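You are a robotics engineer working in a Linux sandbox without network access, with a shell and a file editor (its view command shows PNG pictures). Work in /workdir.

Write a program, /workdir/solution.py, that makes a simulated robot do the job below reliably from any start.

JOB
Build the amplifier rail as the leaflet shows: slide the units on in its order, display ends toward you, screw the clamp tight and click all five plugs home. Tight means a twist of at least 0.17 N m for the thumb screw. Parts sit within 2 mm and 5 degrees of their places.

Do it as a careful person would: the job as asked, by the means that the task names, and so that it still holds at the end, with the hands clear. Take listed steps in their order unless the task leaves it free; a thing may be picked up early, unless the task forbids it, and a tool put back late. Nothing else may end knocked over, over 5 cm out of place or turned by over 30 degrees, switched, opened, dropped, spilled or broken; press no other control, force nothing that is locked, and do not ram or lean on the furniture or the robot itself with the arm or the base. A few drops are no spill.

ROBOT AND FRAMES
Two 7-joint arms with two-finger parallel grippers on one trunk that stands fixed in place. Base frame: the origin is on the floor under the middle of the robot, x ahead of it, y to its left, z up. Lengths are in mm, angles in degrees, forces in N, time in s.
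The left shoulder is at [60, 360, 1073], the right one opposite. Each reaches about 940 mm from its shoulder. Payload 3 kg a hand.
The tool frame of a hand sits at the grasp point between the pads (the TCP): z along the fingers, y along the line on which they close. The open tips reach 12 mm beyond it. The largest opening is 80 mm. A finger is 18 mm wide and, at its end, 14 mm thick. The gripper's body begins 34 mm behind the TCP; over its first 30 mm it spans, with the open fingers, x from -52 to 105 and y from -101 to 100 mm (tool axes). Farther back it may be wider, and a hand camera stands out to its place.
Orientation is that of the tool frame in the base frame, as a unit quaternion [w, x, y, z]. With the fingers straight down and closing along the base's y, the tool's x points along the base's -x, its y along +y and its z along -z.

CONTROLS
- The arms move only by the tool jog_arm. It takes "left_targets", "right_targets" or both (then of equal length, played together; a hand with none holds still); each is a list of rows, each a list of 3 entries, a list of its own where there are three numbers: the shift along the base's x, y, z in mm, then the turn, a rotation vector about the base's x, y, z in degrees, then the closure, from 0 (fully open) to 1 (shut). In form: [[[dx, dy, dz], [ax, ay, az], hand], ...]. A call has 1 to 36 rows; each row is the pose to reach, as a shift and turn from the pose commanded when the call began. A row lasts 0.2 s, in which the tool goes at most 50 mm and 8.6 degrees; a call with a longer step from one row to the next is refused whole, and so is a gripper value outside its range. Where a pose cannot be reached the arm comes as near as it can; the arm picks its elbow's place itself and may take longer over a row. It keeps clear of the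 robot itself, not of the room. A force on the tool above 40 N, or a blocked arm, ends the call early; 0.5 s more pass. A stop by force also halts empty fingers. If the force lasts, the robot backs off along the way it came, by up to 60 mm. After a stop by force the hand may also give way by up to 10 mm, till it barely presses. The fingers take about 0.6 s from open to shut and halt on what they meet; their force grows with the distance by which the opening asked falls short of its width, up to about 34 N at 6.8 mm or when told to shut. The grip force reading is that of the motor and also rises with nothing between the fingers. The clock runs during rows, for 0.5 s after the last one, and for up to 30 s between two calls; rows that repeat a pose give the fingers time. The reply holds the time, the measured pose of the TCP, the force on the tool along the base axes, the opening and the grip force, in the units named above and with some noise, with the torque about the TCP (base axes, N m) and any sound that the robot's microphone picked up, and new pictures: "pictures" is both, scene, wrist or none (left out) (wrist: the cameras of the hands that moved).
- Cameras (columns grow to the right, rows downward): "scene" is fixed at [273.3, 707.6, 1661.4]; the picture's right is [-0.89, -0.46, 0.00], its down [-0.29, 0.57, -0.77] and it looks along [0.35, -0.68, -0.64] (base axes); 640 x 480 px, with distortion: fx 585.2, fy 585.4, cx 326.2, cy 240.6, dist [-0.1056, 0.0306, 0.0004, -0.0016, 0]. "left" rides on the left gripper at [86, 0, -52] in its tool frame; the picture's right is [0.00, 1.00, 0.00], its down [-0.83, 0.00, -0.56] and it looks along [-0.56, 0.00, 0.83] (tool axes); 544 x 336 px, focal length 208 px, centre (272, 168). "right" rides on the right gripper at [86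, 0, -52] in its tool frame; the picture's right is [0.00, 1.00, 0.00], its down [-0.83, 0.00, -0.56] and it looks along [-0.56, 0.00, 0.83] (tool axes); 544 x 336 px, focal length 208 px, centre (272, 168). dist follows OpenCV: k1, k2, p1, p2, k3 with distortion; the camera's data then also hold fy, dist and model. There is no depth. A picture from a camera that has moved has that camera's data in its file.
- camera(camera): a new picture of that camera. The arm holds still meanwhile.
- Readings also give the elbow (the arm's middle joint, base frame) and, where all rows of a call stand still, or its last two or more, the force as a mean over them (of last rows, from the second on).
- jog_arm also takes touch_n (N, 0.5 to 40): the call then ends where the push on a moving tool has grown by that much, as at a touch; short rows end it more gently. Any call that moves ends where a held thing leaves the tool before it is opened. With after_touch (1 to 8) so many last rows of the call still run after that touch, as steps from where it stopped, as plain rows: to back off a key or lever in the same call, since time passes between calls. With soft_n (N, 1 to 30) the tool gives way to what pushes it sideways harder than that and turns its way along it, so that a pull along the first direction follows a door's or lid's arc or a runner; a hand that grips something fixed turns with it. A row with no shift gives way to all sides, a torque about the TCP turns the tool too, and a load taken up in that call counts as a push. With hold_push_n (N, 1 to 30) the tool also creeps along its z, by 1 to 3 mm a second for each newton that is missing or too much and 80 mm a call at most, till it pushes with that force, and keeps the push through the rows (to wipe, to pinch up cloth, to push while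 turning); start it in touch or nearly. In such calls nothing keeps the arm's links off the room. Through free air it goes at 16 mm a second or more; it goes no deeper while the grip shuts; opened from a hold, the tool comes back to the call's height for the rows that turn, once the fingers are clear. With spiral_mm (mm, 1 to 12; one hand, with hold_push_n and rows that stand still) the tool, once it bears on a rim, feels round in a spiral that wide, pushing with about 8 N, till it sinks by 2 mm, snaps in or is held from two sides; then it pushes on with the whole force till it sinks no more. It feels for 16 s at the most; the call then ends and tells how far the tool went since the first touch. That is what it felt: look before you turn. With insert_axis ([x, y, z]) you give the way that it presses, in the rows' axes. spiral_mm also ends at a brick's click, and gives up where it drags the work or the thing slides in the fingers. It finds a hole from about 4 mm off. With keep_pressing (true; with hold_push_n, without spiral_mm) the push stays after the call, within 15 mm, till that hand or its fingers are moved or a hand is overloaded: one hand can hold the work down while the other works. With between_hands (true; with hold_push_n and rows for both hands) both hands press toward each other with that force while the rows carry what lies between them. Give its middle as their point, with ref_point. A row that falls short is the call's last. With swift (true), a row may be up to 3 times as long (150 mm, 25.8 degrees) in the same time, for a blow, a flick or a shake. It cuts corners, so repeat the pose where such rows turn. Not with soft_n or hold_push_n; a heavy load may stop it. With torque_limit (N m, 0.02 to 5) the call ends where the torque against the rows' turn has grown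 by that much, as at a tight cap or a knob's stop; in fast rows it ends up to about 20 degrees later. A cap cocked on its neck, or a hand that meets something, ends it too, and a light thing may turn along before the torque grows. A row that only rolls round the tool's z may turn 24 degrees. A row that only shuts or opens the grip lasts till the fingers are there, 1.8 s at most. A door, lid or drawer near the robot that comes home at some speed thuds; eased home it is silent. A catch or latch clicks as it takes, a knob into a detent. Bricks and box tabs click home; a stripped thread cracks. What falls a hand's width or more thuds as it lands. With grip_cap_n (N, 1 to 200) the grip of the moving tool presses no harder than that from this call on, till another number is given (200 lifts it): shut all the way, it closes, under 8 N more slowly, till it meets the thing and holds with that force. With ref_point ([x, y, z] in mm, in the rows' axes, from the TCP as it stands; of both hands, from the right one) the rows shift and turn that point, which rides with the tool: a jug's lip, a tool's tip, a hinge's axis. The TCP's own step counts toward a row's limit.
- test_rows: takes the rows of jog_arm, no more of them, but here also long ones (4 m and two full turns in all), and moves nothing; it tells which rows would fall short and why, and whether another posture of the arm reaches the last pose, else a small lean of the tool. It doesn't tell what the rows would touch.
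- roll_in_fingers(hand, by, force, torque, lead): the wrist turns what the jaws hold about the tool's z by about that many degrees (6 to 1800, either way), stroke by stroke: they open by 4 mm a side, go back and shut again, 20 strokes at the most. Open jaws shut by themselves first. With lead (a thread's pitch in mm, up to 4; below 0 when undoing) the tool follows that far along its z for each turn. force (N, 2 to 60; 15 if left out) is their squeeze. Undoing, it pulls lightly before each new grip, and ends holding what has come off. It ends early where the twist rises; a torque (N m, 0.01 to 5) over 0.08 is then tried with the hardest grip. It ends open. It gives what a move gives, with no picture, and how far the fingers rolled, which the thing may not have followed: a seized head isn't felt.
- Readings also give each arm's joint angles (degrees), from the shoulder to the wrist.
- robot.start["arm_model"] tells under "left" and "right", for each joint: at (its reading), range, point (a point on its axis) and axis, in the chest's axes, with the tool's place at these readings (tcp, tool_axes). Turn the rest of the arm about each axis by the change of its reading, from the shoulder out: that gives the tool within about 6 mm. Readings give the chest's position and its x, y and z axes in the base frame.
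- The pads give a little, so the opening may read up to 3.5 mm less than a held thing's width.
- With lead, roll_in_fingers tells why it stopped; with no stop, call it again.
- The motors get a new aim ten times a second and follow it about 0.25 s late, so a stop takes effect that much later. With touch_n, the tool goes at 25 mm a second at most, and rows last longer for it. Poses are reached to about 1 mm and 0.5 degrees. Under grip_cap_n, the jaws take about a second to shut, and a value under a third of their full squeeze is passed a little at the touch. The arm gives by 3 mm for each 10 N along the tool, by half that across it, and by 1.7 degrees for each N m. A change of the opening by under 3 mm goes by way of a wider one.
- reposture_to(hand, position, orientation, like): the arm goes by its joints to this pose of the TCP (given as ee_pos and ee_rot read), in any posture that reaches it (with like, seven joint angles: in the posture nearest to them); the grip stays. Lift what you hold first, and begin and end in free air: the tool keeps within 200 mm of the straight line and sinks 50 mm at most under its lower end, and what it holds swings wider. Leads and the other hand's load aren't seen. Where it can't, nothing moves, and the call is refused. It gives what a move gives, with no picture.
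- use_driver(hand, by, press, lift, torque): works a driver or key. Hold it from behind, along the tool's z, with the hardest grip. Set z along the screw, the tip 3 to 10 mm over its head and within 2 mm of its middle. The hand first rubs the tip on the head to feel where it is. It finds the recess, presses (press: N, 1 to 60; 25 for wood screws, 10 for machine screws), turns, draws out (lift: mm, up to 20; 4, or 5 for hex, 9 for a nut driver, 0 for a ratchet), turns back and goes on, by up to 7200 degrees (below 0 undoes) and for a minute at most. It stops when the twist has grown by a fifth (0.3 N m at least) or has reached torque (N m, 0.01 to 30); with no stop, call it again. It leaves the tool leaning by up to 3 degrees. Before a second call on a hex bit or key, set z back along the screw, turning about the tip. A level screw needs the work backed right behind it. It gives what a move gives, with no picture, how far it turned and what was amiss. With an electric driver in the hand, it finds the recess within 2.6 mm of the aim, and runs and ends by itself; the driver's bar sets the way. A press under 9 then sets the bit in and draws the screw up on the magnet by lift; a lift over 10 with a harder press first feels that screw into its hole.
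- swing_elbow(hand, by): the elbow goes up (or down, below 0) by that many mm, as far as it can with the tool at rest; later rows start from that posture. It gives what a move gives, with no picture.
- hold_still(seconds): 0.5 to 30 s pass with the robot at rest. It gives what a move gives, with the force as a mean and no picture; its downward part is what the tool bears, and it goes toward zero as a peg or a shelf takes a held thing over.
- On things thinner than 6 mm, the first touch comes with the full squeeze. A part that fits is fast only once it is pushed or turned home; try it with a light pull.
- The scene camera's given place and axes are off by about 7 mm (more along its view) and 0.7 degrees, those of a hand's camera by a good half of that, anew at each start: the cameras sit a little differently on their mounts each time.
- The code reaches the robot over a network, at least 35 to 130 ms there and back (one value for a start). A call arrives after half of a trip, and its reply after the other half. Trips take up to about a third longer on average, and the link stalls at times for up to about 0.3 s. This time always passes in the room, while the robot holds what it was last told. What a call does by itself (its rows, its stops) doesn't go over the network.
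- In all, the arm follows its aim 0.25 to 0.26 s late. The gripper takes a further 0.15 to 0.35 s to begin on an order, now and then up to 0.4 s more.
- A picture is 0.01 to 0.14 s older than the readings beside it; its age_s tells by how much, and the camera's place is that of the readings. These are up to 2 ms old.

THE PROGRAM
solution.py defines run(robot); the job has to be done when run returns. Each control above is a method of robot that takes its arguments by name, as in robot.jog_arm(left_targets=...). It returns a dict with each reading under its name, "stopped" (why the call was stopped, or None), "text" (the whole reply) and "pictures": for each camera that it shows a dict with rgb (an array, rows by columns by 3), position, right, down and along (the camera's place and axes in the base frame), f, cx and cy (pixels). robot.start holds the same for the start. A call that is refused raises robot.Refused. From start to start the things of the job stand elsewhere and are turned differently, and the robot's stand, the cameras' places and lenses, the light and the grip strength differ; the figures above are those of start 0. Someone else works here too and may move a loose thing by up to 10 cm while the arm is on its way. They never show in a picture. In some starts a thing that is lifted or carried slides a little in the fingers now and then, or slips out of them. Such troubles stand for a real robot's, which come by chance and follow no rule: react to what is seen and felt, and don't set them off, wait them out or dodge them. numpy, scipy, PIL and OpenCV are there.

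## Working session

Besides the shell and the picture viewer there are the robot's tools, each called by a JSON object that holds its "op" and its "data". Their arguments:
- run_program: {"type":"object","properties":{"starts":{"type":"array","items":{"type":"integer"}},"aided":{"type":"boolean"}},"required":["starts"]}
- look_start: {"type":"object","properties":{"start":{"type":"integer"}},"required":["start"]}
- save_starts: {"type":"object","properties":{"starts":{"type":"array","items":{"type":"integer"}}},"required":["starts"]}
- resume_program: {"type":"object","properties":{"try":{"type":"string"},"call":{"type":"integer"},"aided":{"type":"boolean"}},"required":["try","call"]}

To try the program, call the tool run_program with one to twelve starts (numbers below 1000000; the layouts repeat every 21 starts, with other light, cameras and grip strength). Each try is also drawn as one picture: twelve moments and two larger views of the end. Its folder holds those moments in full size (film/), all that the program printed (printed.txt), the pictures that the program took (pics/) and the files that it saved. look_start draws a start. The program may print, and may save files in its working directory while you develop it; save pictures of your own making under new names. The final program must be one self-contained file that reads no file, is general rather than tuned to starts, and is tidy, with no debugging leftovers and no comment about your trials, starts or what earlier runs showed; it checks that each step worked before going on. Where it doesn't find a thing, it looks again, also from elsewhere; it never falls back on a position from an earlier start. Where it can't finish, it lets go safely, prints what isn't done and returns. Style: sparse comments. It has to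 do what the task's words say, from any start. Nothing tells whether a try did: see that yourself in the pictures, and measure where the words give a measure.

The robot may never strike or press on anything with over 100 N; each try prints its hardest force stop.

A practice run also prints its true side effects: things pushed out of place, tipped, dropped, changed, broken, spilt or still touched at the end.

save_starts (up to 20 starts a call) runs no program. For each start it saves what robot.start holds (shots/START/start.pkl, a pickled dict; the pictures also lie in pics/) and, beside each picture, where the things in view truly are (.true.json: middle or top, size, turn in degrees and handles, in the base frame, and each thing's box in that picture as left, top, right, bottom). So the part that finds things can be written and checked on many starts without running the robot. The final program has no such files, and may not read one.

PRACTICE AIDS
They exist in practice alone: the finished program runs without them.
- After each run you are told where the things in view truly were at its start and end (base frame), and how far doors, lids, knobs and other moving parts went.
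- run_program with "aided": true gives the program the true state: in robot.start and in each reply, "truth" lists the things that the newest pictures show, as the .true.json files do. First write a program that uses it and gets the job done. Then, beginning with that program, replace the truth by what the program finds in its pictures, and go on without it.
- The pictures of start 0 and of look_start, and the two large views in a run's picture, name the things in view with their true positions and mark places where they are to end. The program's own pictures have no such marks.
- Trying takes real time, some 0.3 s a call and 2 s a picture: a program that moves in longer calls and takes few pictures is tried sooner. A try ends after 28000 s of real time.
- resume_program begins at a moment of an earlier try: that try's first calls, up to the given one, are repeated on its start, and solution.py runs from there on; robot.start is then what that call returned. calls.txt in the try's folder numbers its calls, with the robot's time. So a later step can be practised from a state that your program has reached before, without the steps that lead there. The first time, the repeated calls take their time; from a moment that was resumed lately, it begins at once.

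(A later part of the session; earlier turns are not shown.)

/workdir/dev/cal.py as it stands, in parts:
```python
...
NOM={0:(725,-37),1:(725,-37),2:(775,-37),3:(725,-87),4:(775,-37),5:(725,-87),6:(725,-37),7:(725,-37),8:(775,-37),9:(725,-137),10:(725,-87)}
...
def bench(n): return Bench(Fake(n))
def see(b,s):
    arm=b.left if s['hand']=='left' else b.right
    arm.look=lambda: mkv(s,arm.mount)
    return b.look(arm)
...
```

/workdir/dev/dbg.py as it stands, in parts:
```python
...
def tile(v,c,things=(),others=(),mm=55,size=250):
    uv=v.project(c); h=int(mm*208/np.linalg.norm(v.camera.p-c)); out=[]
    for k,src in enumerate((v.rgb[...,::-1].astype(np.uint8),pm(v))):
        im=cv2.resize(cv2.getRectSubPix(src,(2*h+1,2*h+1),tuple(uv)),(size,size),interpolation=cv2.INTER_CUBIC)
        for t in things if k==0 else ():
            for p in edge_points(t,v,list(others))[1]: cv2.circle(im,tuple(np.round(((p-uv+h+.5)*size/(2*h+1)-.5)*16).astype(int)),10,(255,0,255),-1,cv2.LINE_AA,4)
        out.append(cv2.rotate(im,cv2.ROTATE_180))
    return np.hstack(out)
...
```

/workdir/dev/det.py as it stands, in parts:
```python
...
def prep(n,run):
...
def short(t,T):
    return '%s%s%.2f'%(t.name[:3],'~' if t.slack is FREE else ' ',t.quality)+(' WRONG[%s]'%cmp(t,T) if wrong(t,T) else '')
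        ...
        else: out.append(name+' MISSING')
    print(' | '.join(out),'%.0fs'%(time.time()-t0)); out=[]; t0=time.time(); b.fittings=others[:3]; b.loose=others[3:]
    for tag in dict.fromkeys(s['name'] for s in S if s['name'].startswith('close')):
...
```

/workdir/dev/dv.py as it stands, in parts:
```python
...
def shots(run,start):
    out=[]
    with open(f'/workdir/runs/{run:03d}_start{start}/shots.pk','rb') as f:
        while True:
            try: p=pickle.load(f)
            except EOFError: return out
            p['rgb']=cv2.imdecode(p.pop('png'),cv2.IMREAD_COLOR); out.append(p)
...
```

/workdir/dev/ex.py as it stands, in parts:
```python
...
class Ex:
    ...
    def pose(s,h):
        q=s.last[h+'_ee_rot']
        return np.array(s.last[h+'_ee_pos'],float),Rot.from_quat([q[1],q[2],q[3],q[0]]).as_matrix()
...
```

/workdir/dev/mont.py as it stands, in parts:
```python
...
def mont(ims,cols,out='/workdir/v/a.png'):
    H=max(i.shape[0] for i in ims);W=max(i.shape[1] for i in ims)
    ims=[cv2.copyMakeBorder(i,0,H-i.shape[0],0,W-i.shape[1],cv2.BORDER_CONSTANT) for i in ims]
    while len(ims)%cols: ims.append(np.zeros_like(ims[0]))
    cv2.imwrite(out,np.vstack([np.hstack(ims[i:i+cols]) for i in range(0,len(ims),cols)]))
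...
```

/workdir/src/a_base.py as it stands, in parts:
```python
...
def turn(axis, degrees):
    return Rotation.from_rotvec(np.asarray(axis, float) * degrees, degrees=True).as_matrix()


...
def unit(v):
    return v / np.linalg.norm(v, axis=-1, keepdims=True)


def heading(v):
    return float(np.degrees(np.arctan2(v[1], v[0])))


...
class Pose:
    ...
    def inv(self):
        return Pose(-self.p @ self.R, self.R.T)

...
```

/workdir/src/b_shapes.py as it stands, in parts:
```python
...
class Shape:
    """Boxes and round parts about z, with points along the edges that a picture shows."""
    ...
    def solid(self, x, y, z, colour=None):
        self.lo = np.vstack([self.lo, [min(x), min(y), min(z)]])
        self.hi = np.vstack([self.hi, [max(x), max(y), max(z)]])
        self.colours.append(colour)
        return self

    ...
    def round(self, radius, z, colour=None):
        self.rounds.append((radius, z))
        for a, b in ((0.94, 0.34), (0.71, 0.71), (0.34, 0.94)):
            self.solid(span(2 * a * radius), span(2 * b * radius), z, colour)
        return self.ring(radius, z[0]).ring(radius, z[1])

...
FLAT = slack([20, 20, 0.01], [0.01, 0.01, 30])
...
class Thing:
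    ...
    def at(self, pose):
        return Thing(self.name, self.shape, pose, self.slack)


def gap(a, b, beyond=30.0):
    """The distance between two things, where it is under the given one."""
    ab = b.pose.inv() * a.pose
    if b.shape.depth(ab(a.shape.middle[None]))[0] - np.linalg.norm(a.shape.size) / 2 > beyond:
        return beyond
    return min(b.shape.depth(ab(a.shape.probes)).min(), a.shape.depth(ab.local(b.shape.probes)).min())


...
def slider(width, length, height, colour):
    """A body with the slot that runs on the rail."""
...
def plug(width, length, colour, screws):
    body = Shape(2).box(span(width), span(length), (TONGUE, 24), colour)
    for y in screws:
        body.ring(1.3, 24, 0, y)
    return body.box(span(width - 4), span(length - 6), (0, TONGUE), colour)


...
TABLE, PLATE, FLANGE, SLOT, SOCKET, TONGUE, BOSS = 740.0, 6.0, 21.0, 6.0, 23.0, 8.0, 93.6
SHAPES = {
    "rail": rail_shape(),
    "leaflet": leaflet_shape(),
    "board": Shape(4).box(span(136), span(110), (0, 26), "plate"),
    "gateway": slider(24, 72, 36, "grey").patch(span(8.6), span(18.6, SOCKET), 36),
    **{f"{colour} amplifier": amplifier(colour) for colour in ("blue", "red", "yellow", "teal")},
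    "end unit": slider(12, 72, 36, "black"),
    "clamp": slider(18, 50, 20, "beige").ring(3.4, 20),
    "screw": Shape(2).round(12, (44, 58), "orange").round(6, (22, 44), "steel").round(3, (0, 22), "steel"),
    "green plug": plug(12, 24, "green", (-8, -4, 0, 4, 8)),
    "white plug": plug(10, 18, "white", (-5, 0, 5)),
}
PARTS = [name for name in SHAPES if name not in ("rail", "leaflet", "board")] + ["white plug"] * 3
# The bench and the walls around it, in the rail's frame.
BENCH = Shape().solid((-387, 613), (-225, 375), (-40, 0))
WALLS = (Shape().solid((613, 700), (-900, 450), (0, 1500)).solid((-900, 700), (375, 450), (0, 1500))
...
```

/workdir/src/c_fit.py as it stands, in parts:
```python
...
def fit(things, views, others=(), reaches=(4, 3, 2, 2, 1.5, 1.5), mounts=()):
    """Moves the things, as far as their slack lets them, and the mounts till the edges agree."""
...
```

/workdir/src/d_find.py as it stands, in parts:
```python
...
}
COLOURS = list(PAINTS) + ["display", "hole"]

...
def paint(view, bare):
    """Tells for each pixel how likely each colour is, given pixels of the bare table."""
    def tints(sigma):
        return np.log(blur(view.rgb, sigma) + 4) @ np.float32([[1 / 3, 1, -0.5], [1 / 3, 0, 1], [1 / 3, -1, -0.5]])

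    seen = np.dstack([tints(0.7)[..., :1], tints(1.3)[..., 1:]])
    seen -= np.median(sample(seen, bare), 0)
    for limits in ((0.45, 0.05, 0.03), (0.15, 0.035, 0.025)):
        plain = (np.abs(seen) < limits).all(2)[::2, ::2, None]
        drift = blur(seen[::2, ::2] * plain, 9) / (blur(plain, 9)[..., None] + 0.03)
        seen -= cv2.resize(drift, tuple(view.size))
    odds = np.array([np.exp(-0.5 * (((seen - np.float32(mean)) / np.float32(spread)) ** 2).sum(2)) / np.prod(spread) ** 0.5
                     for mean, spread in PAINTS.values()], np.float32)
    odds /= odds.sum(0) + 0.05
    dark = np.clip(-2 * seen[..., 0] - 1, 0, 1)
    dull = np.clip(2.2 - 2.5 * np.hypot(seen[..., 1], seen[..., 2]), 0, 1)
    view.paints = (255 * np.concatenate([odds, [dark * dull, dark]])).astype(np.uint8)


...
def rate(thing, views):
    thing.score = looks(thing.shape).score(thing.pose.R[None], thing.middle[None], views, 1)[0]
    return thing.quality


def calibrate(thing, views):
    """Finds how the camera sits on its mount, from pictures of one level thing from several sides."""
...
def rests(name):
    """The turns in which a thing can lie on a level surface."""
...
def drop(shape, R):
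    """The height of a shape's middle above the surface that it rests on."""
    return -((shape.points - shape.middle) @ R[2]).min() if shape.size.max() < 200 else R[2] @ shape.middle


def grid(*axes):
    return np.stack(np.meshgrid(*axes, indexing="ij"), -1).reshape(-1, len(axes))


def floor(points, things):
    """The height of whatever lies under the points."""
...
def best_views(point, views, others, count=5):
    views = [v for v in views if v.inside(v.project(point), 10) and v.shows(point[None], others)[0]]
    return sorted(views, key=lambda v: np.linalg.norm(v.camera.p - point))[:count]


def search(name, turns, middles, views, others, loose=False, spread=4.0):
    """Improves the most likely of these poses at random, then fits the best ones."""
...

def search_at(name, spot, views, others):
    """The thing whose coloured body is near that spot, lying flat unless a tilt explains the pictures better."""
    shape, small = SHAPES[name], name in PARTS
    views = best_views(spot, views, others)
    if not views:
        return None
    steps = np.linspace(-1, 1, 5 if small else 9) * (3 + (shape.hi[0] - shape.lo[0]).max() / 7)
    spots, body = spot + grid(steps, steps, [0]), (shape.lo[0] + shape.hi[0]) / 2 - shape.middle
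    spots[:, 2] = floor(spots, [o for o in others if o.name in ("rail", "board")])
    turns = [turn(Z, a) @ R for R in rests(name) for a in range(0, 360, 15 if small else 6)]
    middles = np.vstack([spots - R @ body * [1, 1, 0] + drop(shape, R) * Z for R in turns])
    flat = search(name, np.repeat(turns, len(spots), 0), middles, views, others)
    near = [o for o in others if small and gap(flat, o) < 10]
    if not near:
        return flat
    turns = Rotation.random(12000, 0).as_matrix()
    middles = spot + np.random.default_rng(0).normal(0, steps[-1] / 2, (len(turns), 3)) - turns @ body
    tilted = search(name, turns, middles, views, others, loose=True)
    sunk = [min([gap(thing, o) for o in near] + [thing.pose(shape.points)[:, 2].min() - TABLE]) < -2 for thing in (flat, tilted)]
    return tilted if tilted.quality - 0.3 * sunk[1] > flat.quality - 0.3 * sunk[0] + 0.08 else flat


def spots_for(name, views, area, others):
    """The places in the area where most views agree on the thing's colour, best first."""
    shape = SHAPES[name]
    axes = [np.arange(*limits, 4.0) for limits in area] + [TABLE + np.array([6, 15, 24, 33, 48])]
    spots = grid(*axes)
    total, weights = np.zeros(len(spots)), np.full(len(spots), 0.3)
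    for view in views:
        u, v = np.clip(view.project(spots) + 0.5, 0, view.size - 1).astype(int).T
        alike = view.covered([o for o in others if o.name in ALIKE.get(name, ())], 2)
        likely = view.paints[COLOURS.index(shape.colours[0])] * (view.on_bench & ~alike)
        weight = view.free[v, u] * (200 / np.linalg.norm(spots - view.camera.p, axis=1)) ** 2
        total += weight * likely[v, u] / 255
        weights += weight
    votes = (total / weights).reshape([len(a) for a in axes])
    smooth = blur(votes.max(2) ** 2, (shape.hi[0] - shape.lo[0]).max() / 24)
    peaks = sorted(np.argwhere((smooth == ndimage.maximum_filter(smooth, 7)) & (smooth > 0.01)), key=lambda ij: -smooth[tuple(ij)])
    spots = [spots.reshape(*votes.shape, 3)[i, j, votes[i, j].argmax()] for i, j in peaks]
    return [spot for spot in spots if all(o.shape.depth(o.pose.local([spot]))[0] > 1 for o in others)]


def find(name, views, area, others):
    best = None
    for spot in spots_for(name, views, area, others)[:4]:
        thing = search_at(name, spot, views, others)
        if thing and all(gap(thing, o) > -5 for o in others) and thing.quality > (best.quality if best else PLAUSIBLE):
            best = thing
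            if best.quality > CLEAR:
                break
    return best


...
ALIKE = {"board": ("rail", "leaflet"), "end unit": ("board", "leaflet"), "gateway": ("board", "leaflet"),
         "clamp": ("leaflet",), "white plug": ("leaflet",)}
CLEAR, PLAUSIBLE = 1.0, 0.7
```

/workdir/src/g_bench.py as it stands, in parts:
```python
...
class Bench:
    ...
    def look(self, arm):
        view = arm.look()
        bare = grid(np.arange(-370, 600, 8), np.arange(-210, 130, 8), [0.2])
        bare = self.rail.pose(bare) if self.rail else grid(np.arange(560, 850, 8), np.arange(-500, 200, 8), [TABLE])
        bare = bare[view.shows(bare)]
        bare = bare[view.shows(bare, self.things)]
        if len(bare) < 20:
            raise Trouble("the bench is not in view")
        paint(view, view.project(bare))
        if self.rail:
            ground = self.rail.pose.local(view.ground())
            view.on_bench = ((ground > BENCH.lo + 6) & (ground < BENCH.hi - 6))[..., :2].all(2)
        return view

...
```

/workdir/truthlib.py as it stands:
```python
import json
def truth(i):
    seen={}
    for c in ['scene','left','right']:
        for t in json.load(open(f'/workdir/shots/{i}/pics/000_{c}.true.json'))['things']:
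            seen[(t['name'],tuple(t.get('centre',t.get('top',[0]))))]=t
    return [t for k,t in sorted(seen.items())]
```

View /workdir/start0/pics/000_scene.png

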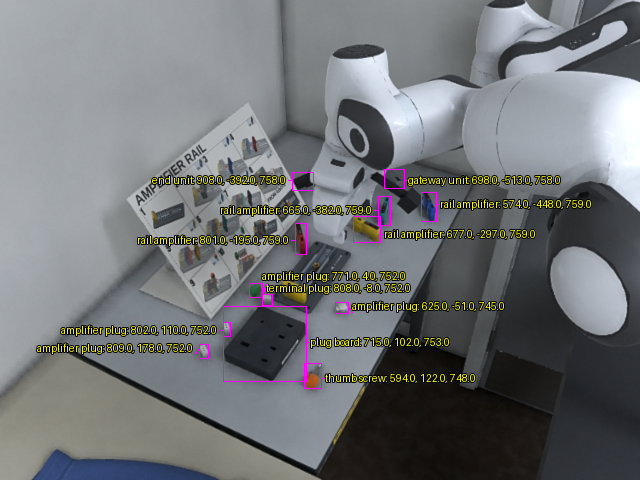

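```bash
cd /workdir; cat dev/lab.py dev/st5.py; python - <<'E'
import truthlib
for i in range(20):
    T=truthlib.truth(i)
    if i==0: print(T[:2]); print([ (t['name']) for t in T])
    out=[]
    for t in T:
        if 'size' not in t: continue
        n=t['name']; s={'rail amplifier':'A','amplifier plug':'p','terminal plug':'P','gateway unit':'G','end unit':'E','thumb screw':'S','plug board':'B'}.get(n,n[:7])
        c=t['centre']; out.append('%s(%d,%d,%d%s)'%(s,c[0],c[1],c[2]-740,' t%d'%t['tilt'] if t.get('tilt',0)>3 else ''))
    print(i,' '.join(out))
E
```

```text
"""helpers for experiments run as solution.py"""
from dv import *
LOG=[]
def say(arm,tag):
    r=arm.reply; extra=[l for l in r['text'].split('\n') if not l.startswith(('left_','right_','chest','clock','truth'))]
    print(tag,'p',arm.pose.p.round(1),'aim-p',(arm.aim.p-arm.pose.p).round(1),'F',arm.force,'w',arm.opening,'t',r['clock'],'|',' '.join(extra)[:300])
def snap(arm,name=''):
    v=arm.look(); p=dict(arm.shot['pictures'][arm.side]); p.update(name=name,hand=arm.side,tcp=arm.pose.p,R=arm.pose.R,truth=arm.shot.get('truth'),hands={arm.side:(arm.pose.p,arm.pose.R,arm.opening)})
    LOG.append(p); pickle.dump(LOG,open('shots.pkl','wb')); return v
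def P(x,y,yaw,z=740): return Pose([x,y,z],turn(Z,yaw))
ALONG=np.array([-0.5622,0,0.827]); EYE=np.array([86,0,-52.])
def camto(arm,target,dist,R):
    g=Pose(np.array(target,float)-R@ALONG*dist-R@EYE,R); arm.move(g,rest=1); return g
def say(arm,tag):
    r=arm.reply; extra=[l for l in r['text'].split('\n') if not l.startswith(('left_','right_','chest','clock','truth')) and 'joints allow' not in l]
    print(tag,'p',arm.pose.p.round(1),'e',(arm.aim.p-arm.pose.p).round(1),'F',arm.force,'w',arm.opening,'t',r['clock'],'|',' '.join(extra)[:300])
np.set_printoptions(suppress=True)
def tuck(R):
    q=R.joints+np.array([25,0,-40,0,30,0,0]); quat=np.roll(Rotation.from_matrix(R.aim.R).as_quat(),1)
    R.take(R.robot.reposture_to(hand='right',position=R.aim.p.tolist(),orientation=quat.tolist(),like=q.tolist())); R.aim=R.pose; print('elbow',R.elbow)
def travel(A,goal,z=860):
    a=A.aim; return A.move(Pose([*a.p[:2],max(z,a.p[2])],a.R),Pose([*goal.p[:2],max(z,goal.p[2])],goal.R),goal,rest=1)
def pick(A,t,G,w,up=30):
    g=t.pose*G; A.closure=1-min(80,w+12)/80
    travel(A,g.moved(up*Z)); v=snap(A,'pre'); fit([t],[v],reaches=(6,4,3,2,1.5)); g=t.pose*G
    print('pre',t.name,t.pose.p.round(1),round(t.support,2))
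    A.move(g.moved(20*Z),rest=1); A.move(g,mm=5,touch_n=5); A.grip(0); say(A,'grip'); return t.pose.inv()*A.pose
def inhand(A,t,G,others=()):
    v=snap(A,'held'); t.pose=v.tool*G.inv(); t.slack=slack([3,.15,3],[2,5,1],v.tool.R); fit([t],[v],others); G2=t.pose.inv()*v.tool
    print('in hand',(G2.p-G.p).round(2),rotvec(G2.R@G.R.T).round(2),round(t.support,2)); return G2,v
def boot(robot):
    s=pickle.load(open('/workdir/shots/3/start.pkl','rb')); now=robot.start
    class Rb: start=s
    out=[]
    for h in ('left','right'):
        a=Arm(Rb,h); a.robot=robot; a.take(now); a.aim=a.pose; out.append(a)
    return out
from dv import *
import time
np.set_printoptions(suppress=True,linewidth=170)
D=pickle.load(open('st1.pkl','rb'))
TN={'gateway':'gateway','end unit':'end unit','clamp':'clamp','screw':'screw','green plug':'terminal plug','white plug':'amplifier plug','board':'board','leaflet':'leaflet'}
def cmp(t,T):
    key=TN.get(t.name,'rail amplifier'); C=[q for q in T if key in q['name']]
    if not C: return 'no truth'
    q=min(C,key=lambda q:np.linalg.norm(t.middle-q['centre']))
    return 'd %s yaw %.0f/%.0f tilt %.0f/%.0f'%((t.middle-q['centre']).round(1),heading(t.pose.R[:,0]),q['yaw'],angle(t.pose.R[:,2],Z),q['tilt'])
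if __name__=='__main__':
  for n in map(int,sys.argv[1:]):
    d=D[n]; S=pickle.load(open(f'../runs/008_start{n}/shots.pkl','rb')); rail=Thing('rail',RAIL,Pose(*d['rail']))
    V=[mkview(s,d['M'][s['hand']]) for s in S]
    r=rail.pose.p; area=[(r[0]-220,r[0]+300),(r[1]-600,r[1]+380)]
    g=grid(np.arange(r[0]-200,r[0]+90,10),np.arange(r[1]-580,r[1]+360,10),[740.2])
    for v in V: paint(v,v.project(g[v.shows(g,[rail])]))
    others=[rail]; t0=time.time()
    mids=grid(np.arange(r[0]+130,r[0]+330,8),np.arange(r[1]-220,r[1]+140,8),[TABLE+drop(SHAPES['leaflet'],rests('leaflet')[0])])
    turns=[turn(Z,a)@rests('leaflet')[0] for a in range(-104,-75,2)]
    lv=best_views(r+[130,-40,60],V,[],4)
    L=search('leaflet',np.repeat(turns,len(mids),0),np.tile(mids,(len(turns),1)),lv,others)
    print(n,'leaflet %.2f %.2f'%(L.score,L.support),cmp(L,d['T']),'%.1fs'%(time.time()-t0)); others.append(L)
    for name in list(SHAPES)[2:]:
        t0=time.time(); sp=spots_for(name,V,area,others); k=6 if name=='white plug' else 2; res=[]
        for vote,spot in sp[:k]:
            t=search_at(name,spot,V,others)
            if t: res.append(t); print('  %-16s vote %.2f score %.2f sup %.2f %s %s'%(name,vote,t.score,t.support,'L' if t.slack is FREE else ' ',cmp(t,d['T'])),'%.1fs'%(time.time()-t0))
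        others+=sorted(res,key=lambda t:-t.score)[:k-2 or 1]
[{'name': 'amplifier plug', 'centre': [625.0, -51.0, 745.0], 'size': [10.0, 18.0, 24.0], 'yaw': 47.0, 'tilt': 90, 'foot_top_z': [740.0, 750.0], 'box': [452, 170, 468, 183]}, {'name': 'amplifier plug', 'centre': [771.0, 4.0, 752.0], 'size': [10.0, 18.0, 24.0], 'yaw': 133.0, 'tilt': 0, 'foot_top_z': [740.0, 764.0]}]
['amplifier plug', 'amplifier plug', 'amplifier plug', 'amplifier plug', 'end clamp', 'end unit', 'gateway unit', 'plug board', 'rail amplifier', 'rail amplifier', 'rail amplifier', 'rail amplifier', 'terminal plug', 'thumb screw']
0 p(625,-51,5 t90) p(771,4,12) p(802,110,12) p(809,178,12) end cla(757,-328,10) E(908,-392,18) G(698,-513,18) B(715,102,13) A(574,-448,19) A(665,-382,19) A(677,-297,19) A(801,-195,19) P(808,-8,12) S(594,122,8 t78)
1 p(582,-95,12) p(674,200,12) p(762,-127,18) p(806,-114,12) end cla(821,-500,10) E(696,-449,18) G(569,-199,18) B(715,102,13) A(636,-125,19) A(657,-219,19) A(687,-368,19) A(705,-299,19) P(818,31,12) S(587,162,8 t78)
2 p(663,-21,12) p(745,-174,18) p(852,74,12) p(860,-35,12) end cla(725,-530,10) E(838,-228,18) G(835,-383,18) A(651,-74,19) A(674,-266,19) A(682,-152,19) A(685,-376,19) P(764,218,12) S(658,35,11 t85)
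3 p(577,-85,12) p(688,-114,18) p(794,-156,12) p(807,72,12) amplifi(941,-160,133) end cla(579,-313,10) E(794,-232,18) G(826,-518,18) B(715,52,13) A(630,-412,19) A(639,-201,19) A(642,-323,19) A(750,-460,19) P(678,162,12) S(790,-39,8 t78)
4 p(652,-11,12) p(664,-184,12) p(716,-132,12) p(806,18,12) end cla(606,-429,10) E(746,-276,18) G(636,-104,18) B(765,102,13) A(645,-529,19) A(682,-286,19) A(717,-433,19) A(788,-338,19) P(679,113,12) S(624,54,8 t78)
5 p(607,8,12) p(629,106,12) p(764,156,12) p(812,56,12) amplifi(959,-111,133) end cla(693,-513,10) E(739,-352,18) G(619,-457,18) B(715,52,13) A(607,-199,19) A(616,-271,19) A(644,-341,19) A(940,-487,19) P(724,-220,29 t8) S(774,-285,8 t78)
6 p(624,180,12) p(643,-169,5 t90) p(743,188,12) p(816,44,12) end cla(562,-391,10) E(758,-333,18) G(629,-264,18) B(715,102,13) A(581,-468,19) A(611,-52,19) A(745,-258,19) A(771,-423,19) P(606,117,12) S(760,-162,15 t78)
7 p(637,26,5 t90) p(655,-70,12) p(694,-81,18) p(797,-68,12) end cla(801,-193,10) E(658,-203,18) G(785,-287,18) B(735,71,13) A(560,-146,19) A(581,-372,19) A(719,-350,19) A(819,-521,19) P(583,31,12 t90) S(580,69,8 t78)
8 p(664,-268,12) p(667,-160,12) p(678,79,12) p(688,122,5 t90) end cla(810,-301,10) E(941,-393,18) G(836,-158,18) B(794,91,13) A(622,-324,19) A(635,-504,19) A(642,-404,19) A(776,-438,19) P(666,-92,12) S(661,-51,9 t78)
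9 p(657,107,12) p(739,-93,5 t90) p(754,-336,12) p(771,-185,18) end cla(587,-400,10) E(646,-310,18) G(616,-177,18) B(739,-11,13) A(648,-626,19) A(656,-426,19) A(734,-399,19) A(797,-621,19) P(690,119,12) S(781,-257,11 t86)
10 p(605,-22,12) p(646,1,12) p(725,-131,22 t17) p(802,-103,12) end cla(622,-417,10) E(675,-497,18) G(641,-171,18) B(715,52,13) A(569,-420,19) A(665,-344,19) A(765,-302,19) A(788,-185,19) P(591,-75,12) S(565,18,8 t78)
11 p(609,-11,12) p(622,-165,12) p(684,-166,18) p(701,-44,12) end cla(560,-464,10) E(726,-375,18) G(583,-355,18) B(764,-6,13) A(563,-263,19) A(672,-491,19) A(674,-577,19) A(784,-552,19) P(755,136,12) S(587,-74,8 t78)
12 p(560,-234,12) p(623,-239,12) p(632,25,12) p(752,149,12) end cla(613,-173,10) E(609,-522,18) G(577,-93,18) B(715,52,13) A(633,-301,19) A(699,-413,19) A(722,-543,19) A(868,-442,19) P(814,-54,12) S(626,195,8 t78)
13 p(605,-220,12) p(692,-277,18) p(736,-362,5 t90) p(758,-191,18) end cla(700,-505,10) E(615,-259,18) G(584,-341,18) B(715,2,13) A(612,-630,19) A(617,-436,19) A(799,-231,19) A(838,-532,19) P(571,-136,12) S(815,71,8 t78)
14 p(602,185,12) p(643,-23,12) p(735,10,12) p(835,-232,12) end cla(766,-294,10) E(776,-478,18) G(632,-238,18) B(661,118,13) A(655,-461,19) A(672,-376,19) A(702,-80,19) A(800,-362,19) P(748,187,6 t90) S(741,-174,14 t78)
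15 p(579,-140,12) p(603,-189,12) p(792,-73,5 t90) p(812,-66,12) end cla(802,-291,10) E(643,-372,18) G(718,-486,18) B(715,52,13) A(601,-310,19) A(616,-90,19) A(622,-265,19) A(642,-193,19) P(806,150,12) S(623,-9,8 t78)
16 p(588,-145,12) p(635,-23,12) p(840,97,12) p(864,31,5 t90) end cla(636,-203,10) E(869,-512,18) G(776,-452,18) B(751,61,13) A(574,-419,19) A(592,-83,19) A(625,-535,19) A(651,-280,19) P(649,175,12) S(762,-341,8 t78)
17 p(629,50,12) p(659,179,12) p(777,185,12) p(854,73,12) end cla(645,-106,10) E(734,-501,18) G(815,-389,18) B(765,102,13) A(614,-300,19) A(704,-73,19) A(723,-235,19) A(733,-413,19) P(833,4,12) S(631,127,9 t78)
18 p(671,12,12) p(689,-190,12) p(755,-31,5 t90) p(867,15,12) end cla(648,-460,10) E(848,-388,18) G(715,-371,18) B(765,52,13) A(639,-202,19) A(652,-277,19) A(701,-533,19) A(842,-132,19) P(687,-39,12) S(857,85,8 t78)
19 p(613,88,12) p(646,-76,12) p(750,80,12) p(819,-160,5 t90) end cla(718,-518,10) E(730,-346,18) G(783,-608,18) B(715,2,13) A(568,-588,19) A(622,-335,19) A(741,-431,19) A(797,-463,19) P(741,-95,12) S(791,-79,8 t78)
```

```bash
cd /workdir; cat runs/024_start10/test_rows.txt | head -c 1200; echo; tail -c 2500 runs/022_start3/printed.txt; echo; tail -5 runs/022_start3/calls.txt | cut -c1-400
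```

```text
{'stopped': None, 'text': 'right hand would fall short: row 2 (row 2: the arm is stretched; short by 409.0 mm and 0.0 degrees; no clear posture reaches the last pose from here)', 'right hand would fall short': 'row 2 (row 2: the arm is stretched; short by 409.0 mm and 0.0 degrees; no clear posture reaches the last pose from here)', 'truth': [{'name': 'gateway unit', 'centre': [641.0, -171.0, 758.0], 'size': [24.0, 72.0, 36.0], 'yaw': 26.0, 'tilt': 0, 'foot_top_z': [740.0, 776.0]}, {'name': 'rail amplifier', 'centre': [665.0, -344.0, 759.0], 'size': [12.0, 72.0, 38.0], 'yaw': 46.0, 'tilt': 0, 'foot_top_z': [740.0, 778.0]}, {'name': 'rail amplifier', 'centre': [765.0, -302.0, 759.0], 'size': [12.0, 72.0, 38.0], 'yaw': -113.0, 'tilt': 0, 'foot_top_z': [740.0, 778.0]}, {'name': 'rail amplifier', 'centre': [788.0, -185.0, 759.0], 'size': [12.0, 72.0, 38.0], 'yaw': 13.0, 'tilt': 0, 'foot_top_z': [740.0, 778.0]}, {'name': 'rail amplifier', 'centre': [569.0, -420.0, 759.0], 'size': [12.0, 72.0, 38.0], 'yaw': 169.0, 'tilt': 0, 'foot_top_z': [740.0, 778.0]}, {'name': 'end unit', 'centre': [675.0, -497.0, 758.0], 'size': [12.0, 72.0, 36.0], 'yaw': 46.0, 'tilt': 0, 'foot_top_z': [740.0, 776.0]
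.3] e [0. 0. 0.] F [ 0.1 -0.7  0. ] w 35.3 t 301.1 | fingers rolled: 2.0 strokes: 2 stopped: the twist at the wrist rose to the torque asked for
    [{'name': 'thumb screw', 'centre': [725.0, -181.0, 782.0], 'size': [24.0, 24.0, 58.0], 'yaw': 63.0, 'tilt': 0, 'foot_top_z': [753.0, 811.0]}]
roll 90 0.14 p [ 724.7 -181.4  811.3] e [0. 0. 0.] F [0.7 0.3 0.3] w 35.3 t 313.7 | fingers rolled: 1.0 strokes: 2 stopped: the twist at the wrist rose to the torque asked for
    [{'name': 'thumb screw', 'centre': [725.0, -181.0, 782.0], 'size': [24.0, 24.0, 58.0], 'yaw': 58.0, 'tilt': 0, 'foot_top_z': [753.0, 811.0]}]
roll 90 0.18 p [ 724.7 -181.4  811.2] e [0. 0. 0.] F [-0.1  0.1 -0.2] w 35.3 t 326.1 | fingers rolled: 1.0 strokes: 2 stopped: the twist at the wrist rose to the torque asked for
    [{'name': 'thumb screw', 'centre': [725.0, -181.0, 782.0], 'size': [24.0, 24.0, 58.0], 'yaw': 56.0, 'tilt': 0, 'foot_top_z': [753.0, 811.0]}]
roll 90 0.22 p [ 724.6 -181.4  811.2] e [0. 0. 0.] F [-0.6  0.3 -0.4] w 35.3 t 338.6 | fingers rolled: 2.0 strokes: 2 stopped: the twist at the wrist rose to the torque asked for
    [{'name': 'thumb screw', 'centre': [725.0, -181.0, 782.0], 'size': [24.0, 24.0, 58.0], 'yaw': 55.0, 'tilt': 0, 'foot_top_z': [753.0, 811.0]}]
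roll 90 0.26 p [ 724.7 -181.3  811.2] e [0. 0. 0.] F [ 1.  -0.3  0. ] w 35.3 t 351.2 | fingers rolled: 1.0 strokes: 2 stopped: the twist at the wrist rose to the torque asked for
    [{'name': 'thumb screw', 'centre': [725.0, -181.0, 782.0], 'size': [24.0, 24.0, 58.0], 'yaw': 48.0, 'tilt': 0, 'foot_top_z': [753.0, 811.0]}]
roll 90 0.3 p [ 724.9 -181.3  811.2] e [0. 0. 0.] F [-0.5 -0.1 -0.9] w 35.5 t 363.8 | fingers rolled: 1.0 strokes: 2 stopped: the twist at the wrist rose to the torque asked for
    [{'name': 'thumb screw', 'centre': [725.0, -181.0, 782.0], 'size': [24.0, 24.0, 58.0], 'yaw': 43.0, 'tilt': 0, 'foot_top_z': [753.0, 811.0]}]
roll 90 0.3 p [ 725.  -181.3  811.2] e [0. 0. 0.] F [ 0.2  0.1 -0.1] w 35.5 t 376.3 | fingers rolled: 1.0 strokes: 2 stopped: the twist at the wrist rose to the torque asked for
    [{'name': 'thumb screw', 'centre': [725.0, -181.0, 782.0], 'size': [24.0, 24.0, 58.0], 'yaw': 43.0, 'tilt': 0, 'foot_top_z': [753.0, 811.0]}]
roll 90 0.4 p [ 724.6 -182.2  811.3] e [0. 0. 0.] F [-0.1  0.   0.3] w 35.5 t 385.0 | fingers rolled: 90.0 strokes: 2
    [{'name': 'thumb screw', 'centre': [725.0, -181.0, 782.0], 'size': [24.0, 24.0, 58.0], 'yaw': 42.0, 'tilt': 0, 'foot_top_z': [753.0, 811.0]}]

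69 363.9 s camera
70 376.3 s roll_in_fingers
71 376.3 s camera
72 385.0 s roll_in_fingers
73 385.1 s camera
```

```bash
cd /workdir; python - <<'E'
import re
def sub(f,a,b,n=1):
    s=open(f).read(); assert a in s,(f,a); open(f,'w').write(s.replace(a,b) if n==0 else s.replace(a,b,n))
sub('src/b_shapes.py','BENCH = Shape().solid((-387, 613), (-225, 375), (-40, 0))','BENCH = Shape().solid((-325, 603), (-220, 375), (-40, 0))')
sub('src/b_shapes.py','slider(18, 50, 20, "beige")','slider(18, 50, 20, "pale")')
sub('src/b_shapes.py','plug(10, 18, "white", (-5, 0, 5))','plug(10, 18, "pale", (-5, 0, 5))')
sub('src/d_find.py','["display", "hole"]','["display", "hole", "pale"]')
sub('src/d_find.py','[dark * dull, dark]]','[dark * dull, dark, odds[2] + odds[3]]]')
sub('src/g_bench.py','np.arange(-370, 600, 8)','np.arange(-310, 590, 8)')
# twins
sub('src/d_find.py','''    flat = search(name, np.repeat(turns, len(spots), 0), middles, views, others)
''','''    flat = best_twin(search(name, np.repeat(turns, len(spots), 0), middles, views, others), views, others)
''')
sub('src/d_find.py','''def search_at(name''','''def best_twin(thing, views, others):
    """The best of the half turns that leave a thing's outline nearly the same; upright, if in doubt."""
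    if thing.name not in PARTS or thing.name == "screw":
        return thing
    middle = Pose(thing.shape.middle)
    twins = [thing.at(thing.pose * middle * Pose(R=turn(axis, 180)) * middle.inv()) for axis in (X, Y, Z)]
    for twin in twins:
        fit([twin], views, others, (2, 1.5, 1.5))
        rate(twin, views)
    return max([thing] + twins, key=lambda twin: twin.quality + 0.04 * twin.pose.R[2, 2])


def search_at(name''')
sub('src/d_find.py','''    tilted = search(name, turns, middles, views, others, loose=True)
''','''    tilted = best_twin(search(name, turns, middles, views, others, loose=True), views, others)
''')
sub('src/d_find.py','''"clamp": ("leaflet",), "white plug": ("leaflet",)}''','''"clamp": ("leaflet",), "white plug": ("leaflet", "clamp")}''')
s=open('dev/det.py').read()
s=s[:s.index("; out=[]; t0=time.time(); b.fittings")]+"\n"
open('dev/det.py','w').write(s)
E
cd dev; (python det.py 1 3 4 5 > /tmp/a.txt 2>&1 & python det.py 6 8 9 10 > /tmp/b.txt 2>&1; wait); cat /tmp/a.txt /tmp/b.txt
```

```text
1 leaf 0.41 [-5. -0.] 0.1 | boa 1.35 | gat 1.04 | blu 1.41 | red 1.31 | yel 1.34 | tea 1.36 | end 1.40 | cla 1.21 | scr 1.25 | gre 1.27 | whi 1.20 | whi 1.11 | whi 1.07 | whi 1.07 49s
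3 leaf 0.47 [-4.  2.] -0.5 | boa 1.35 | gat 1.00 | blu 1.51 | red 1.46 | yel 1.52 | tea 1.46 | end 1.34 | cla 1.27 | scr 1.15 | gre 1.29 | whi 1.23 | whi 1.10 | whi 1.03 | whi 1.29 57s
4 leaf 0.44 [-3.  0.] -0.1 | boa 1.49 | gat 1.07 | blu 1.58 | red 1.50 | yel 1.52 | tea 1.46 | end 1.21 | cla 1.42 | scr 1.20 | gre 1.31 | whi 1.17 | whi 1.23 | whi 1.16 | whi 1.31 47s
5 leaf 0.47 [-4.  1.] -0.1 | boa 1.48 | gat 0.92 | blu 1.53 | red 1.53 | yel 1.45 | tea 1.43 | end 1.14 | cla 1.43 | scr 1.13 | gre~0.96 WRONG[d [-1.6  0.7  4.3] yaw 72/-108 tilt 170/8] | whi 1.32 | whi 1.34 | whi 1.15 | whi 1.16 66s
6 leaf 0.47 [-3.  2.] -0.1 | boa 1.43 | gat 0.95 | blu 1.37 | red 1.45 | yel 1.46 | tea 1.40 | end 1.21 | cla 1.29 | scr 1.20 | gre 1.31 | whi 1.09 | whi 1.26 | whi 1.16 | whi 1.07 54s
8 leaf 0.45 [-4.  1.] 0.4 | boa 1.38 | gat 1.06 | blu 1.52 | red 1.40 | yel 1.45 | tea 1.38 | end 1.53 | cla 1.38 | scr 1.13 | gre 1.22 | whi 1.22 | whi 1.22 | whi 1.22 | whi 1.22 54s
9 leaf 0.49 [-3. -1.] 0.4 | boa 1.45 | gat 1.15 | blu 1.56 | red 1.46 | yel 1.59 | tea 1.62 | end 1.42 | cla 1.47 | scr~1.20 | gre 1.38 | whi 1.33 | whi 1.17 | whi 1.26 | whi 1.28 54s
10 leaf 0.44 [-4.  1.] 0.3 | boa 1.31 | gat 1.00 | blu 1.48 | red 1.30 | yel 1.47 | tea 1.25 | end 1.35 | cla 1.39 | scr 1.26 | gre 1.23 | whi 1.47 | whi 1.36 | whi~1.02 | whi 1.15 54s
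```

```bash
cd /workdir/dev; cat > t3.py <<'E'
from dbg import *
S,b,V,T=prep(5,24); q=[q for q in T if 'terminal' in q['name']][0]; print(q); c=np.array(q['centre'])
bv=best_views(c,V,[b.rail]); r=search_at('green plug',c,V,[b.rail]); print(short(r,T))
middle=Pose(r.shape.middle)
tw=[r.at(r.pose*middle*Pose(R=turn(a,180))*middle.inv()) for a in (X,Y,Z)]
for t in tw:
    fit([t],bv,[b.rail],(2,1.5,1.5)); rate(t,bv); print(short(t,T),t.score,t.support)
C=[see(b,s) for s in S if 'close terminal' in s['name']]
mont([tile(v,c,[r],mm=35) for v in bv[:4]+C],2)
E
python t3.py
```

```text
{'name': 'terminal plug', 'centre': [724.0, -220.0, 769.0], 'size': [12.0, 24.0, 24.0], 'yaw': -108.0, 'tilt': 8, 'foot_top_z': [755.0, 783.0]}
gre~0.97 WRONG[d [-1.5  0.6  4.3] yaw -108/-108 tilt 164/8]
gre~0.80 WRONG[d [-1.5  0.   3.6] yaw -108/-108 tilt 17/8] 0.4776396071387421 0.32713497993912116
gre~0.84 WRONG[d [-1.5  0.   3.6] yaw 72/-108 tilt 17/8] 0.5106994085366647 0.32713497993912116
gre~0.95 WRONG[d [-1.5  0.6  4.2] yaw 72/-108 tilt 164/8] 0.5592959994646716 0.39106676596218165
```

View /workdir/v/a.png

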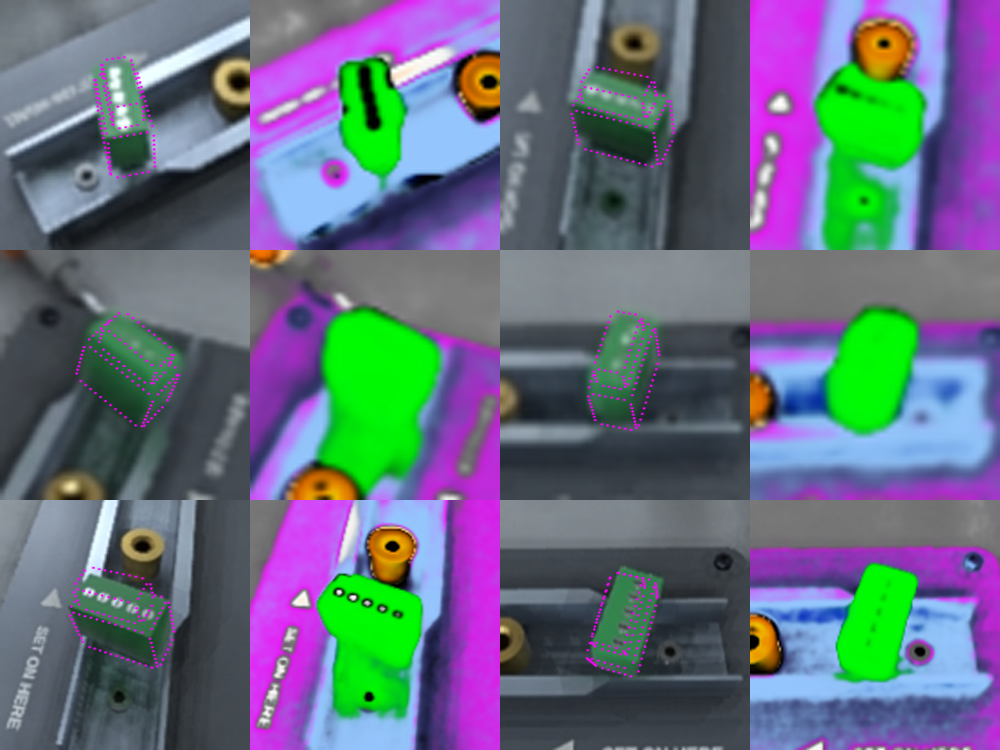

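```bash
cd /workdir
python - <<'E'
s=open('src/d_find.py').read()
a=s.index('def best_twin'); b=s.index('def spots_for')
s=s[:a]+'''def best_twin(thing, views, others):
    """The best of the half turns that leave a thing's outline nearly the same; upright, if in doubt."""
    if thing.name == "screw":
        axis = thing.pose.R[:, 2]
        level = unit(np.cross(Z, axis) + 1e-6 * np.cross(X, axis))
        thing.pose.R = np.array([np.cross(level, axis), level, axis]).T
    if thing.name not in PARTS or thing.name == "screw":
        return thing
    middle = Pose(thing.shape.middle)
    twins = [thing.at(thing.pose * middle * Pose(R=turn(axis, 180)) * middle.inv()) for axis in (X, Y, Z)]
    for twin in twins:
        fit([twin], views, others, (2, 1.5, 1.5))
        rate(twin, views)
    return max([thing] + twins, key=lambda twin: merit(twin, others))


def merit(thing, others):
    """The thing's quality, less what speaks against its pose: hovering, sinking in, lying upside down."""
    clear = min([gap(thing, other) for other in others] + [thing.pose(thing.shape.points)[:, 2].min() - TABLE])
    return thing.quality - 0.06 * np.clip(abs(clear) - 1.2, 0, 5) + 0.04 * thing.pose.R[2, 2]


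def search_at(name, spot, views, others):
    """The thing whose coloured body is near that spot, lying flat unless a tilt explains the pictures better."""
    shape, small, chance = SHAPES[name], name in PARTS, np.random.default_rng(0)
    views = best_views(spot, views, others)
    if not views:
        return None
    steps = np.linspace(-1, 1, 5 if small else 9) * (3 + (shape.hi[0] - shape.lo[0]).max() / 7)
    spots, body = spot + grid(steps, steps, [0]), (shape.lo[0] + shape.hi[0]) / 2 - shape.middle
    spots[:, 2] = floor(spots, [o for o in others if o.name in ("rail", "board")])
    level = np.array([turn(Z, a) @ R for R in rests(name) for a in range(0, 360, 15 if small else 6)])
    middles = np.vstack([spots - R @ body * [1, 1, 0] + drop(shape, R) * Z for R in level])
    found = [best_twin(search(name, np.repeat(level, len(spots), 0), middles, views, others), views, others)]
    if small and any(gap(found[0], o) < 10 for o in others):
        near_level = turn(chance.normal(0, 8, (5000, 3)), 1) @ chance.choice(level[:24], 5000)
        for turns in (near_level, Rotation.random(12000, 0).as_matrix()):
            middles = spot + chance.normal(0, steps[-1] / 2, (len(turns), 3)) - turns @ body
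            found.append(best_twin(search(name, turns, middles, views, others, loose=True), views, others))
    return max(found, key=lambda thing: merit(thing, others) + 0.08 * (thing.slack is FLAT))


'''+s[b:]
s=s.replace('np.array([6, 15, 24, 33, 48])','np.array([6, 15, 24, 33, 45, 58])').replace('gap(thing, o) > -5 for','gap(thing, o) > -7 for')
open('src/d_find.py','w').write(s)
E
cd dev; (python det.py 5 9 > /tmp/a.txt 2>&1 & python det.py 10 3 > /tmp/b.txt 2>&1; wait); cat /tmp/a.txt /tmp/b.txt
cat > t4.py <<'E'
from cal import *
for n in NOM:
    S=shots(23 if n==3 else 24,n); b=bench(n); k=sum(s['name']=='first' for s in S); t0=time.time()
    V=[see(b,s) for s in [S[0]]+S[k:k+2]]
    sp=spots_for('rail',V,((560,950),(-500,200)),[])
    out=[]
    for p in sp[:3]:
        V[0].mount[:]=0
        t=search_at('rail',p,V,[]); q0=t.quality; q=calibrate(t,V)
        out.append('%s %d %.2f %.2f'%((t.pose.p[:2]-NOM[n]).round(1),heading(t.pose.R[:,0]),q0,q))
    print(n,' | '.join(out),'%.0fs'%(time.time()-t0))
E
python t4.py
```

```text
5 leaf 0.47 [-4.  1.] -0.1 | boa 1.48 | gat 0.92 | blu 1.53 | red 1.53 | yel 1.45 | tea 1.43 | end 1.14 | cla 1.43 | scr 1.13 | gre~1.21 | whi 1.32 | whi 1.34 | whi 1.15 | whi 1.16 98s
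9 leaf 0.49 [-3. -1.] 0.4 | boa 1.45 | gat 1.15 | blu 1.56 | red 1.46 | yel 1.58 | tea 1.62 | end 1.42 | cla 1.47 | scr~1.20 | gre 1.38 | whi 1.33 | whi 1.17 | whi 1.26 | whi 1.28 66s
10 leaf 0.44 [-4.  1.] 0.3 | boa 1.31 | gat 1.00 | blu 1.48 | red 1.30 | yel 1.47 | tea 1.25 | end 1.35 | cla 1.39 | scr 1.26 | gre 1.23 | whi 1.47 | whi 1.36 | whi~1.10 | whi 1.15 97s
3 leaf 0.47 [-4.  2.] -0.5 | boa 1.35 | gat 1.00 | blu 1.51 | red 1.46 | yel 1.52 | tea 1.46 | end 1.34 | cla 1.27 | scr~1.23 | gre 1.29 | whi 1.23 | whi 1.10 | whi 1.03 | whi 1.29 66s
0 [ 5.1 22. ] 89 0.51 0.56 | [-0.5 -0.3] -89 1.06 1.59 | [-100.9 -539.8] 129 0.54 0.28 4s
1 [ 0.3 21.4] 86 0.43 0.47 | [-0.9 -0.9] -89 0.98 1.40 | [ 154.8 -190.1] 0 0.40 0.46 3s
2 [ 0.7 13.4] 90 0.36 0.40 | [-1.1 -0.9] -89 0.80 1.42 | [-1.1 -0.9] -89 0.70 1.42 3s
3 [ 2.9 20.6] 80 0.48 0.48 | [ 0.2 -0. ] -90 0.92 1.58 | [ 0.2 -0. ] -90 0.70 1.58 4s
4 [-14.1  97.7] 86 0.37 0.39 | [-0.4 -0.3] -90 1.10 1.48 | [ -49.6 -366.8] 94 0.26 0.29 4s
5 [ 8.4 19. ] 89 0.45 0.47 | [-1.2 -0.9] -89 0.78 1.50 | [-1.2 -0.9] -89 0.60 1.50 4s
6 [ 3.3 22.7] 89 0.51 0.46 | [-0.8 -0.7] -89 0.84 1.51 | [  30.3 -357.5] 97 0.39 0.38 7s
7 [ 6.7 36.9] 69 0.44 0.46 | [0.1 0.1] -90 0.63 1.48 | [ 221.2 -256.1] -103 0.42 0.42 7s
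8 [71.7 52.9] 97 0.46 0.47 | [-0.5 -1.3] -89 0.86 1.46 | [ 181.7 -107.3] -87 0.51 0.51 7s
9 [ 0.1 13.9] 78 0.47 0.42 | [ 0.2 -0.3] -90 1.18 1.51 | [ 0.2 -0.3] -90 0.98 1.51 7s
10 [ 9.  22.2] 89 0.38 0.48 | [-0.7 -0.2] -89 0.75 1.32 | [-0.7 -0.2] -89 0.63 1.32 8s
```

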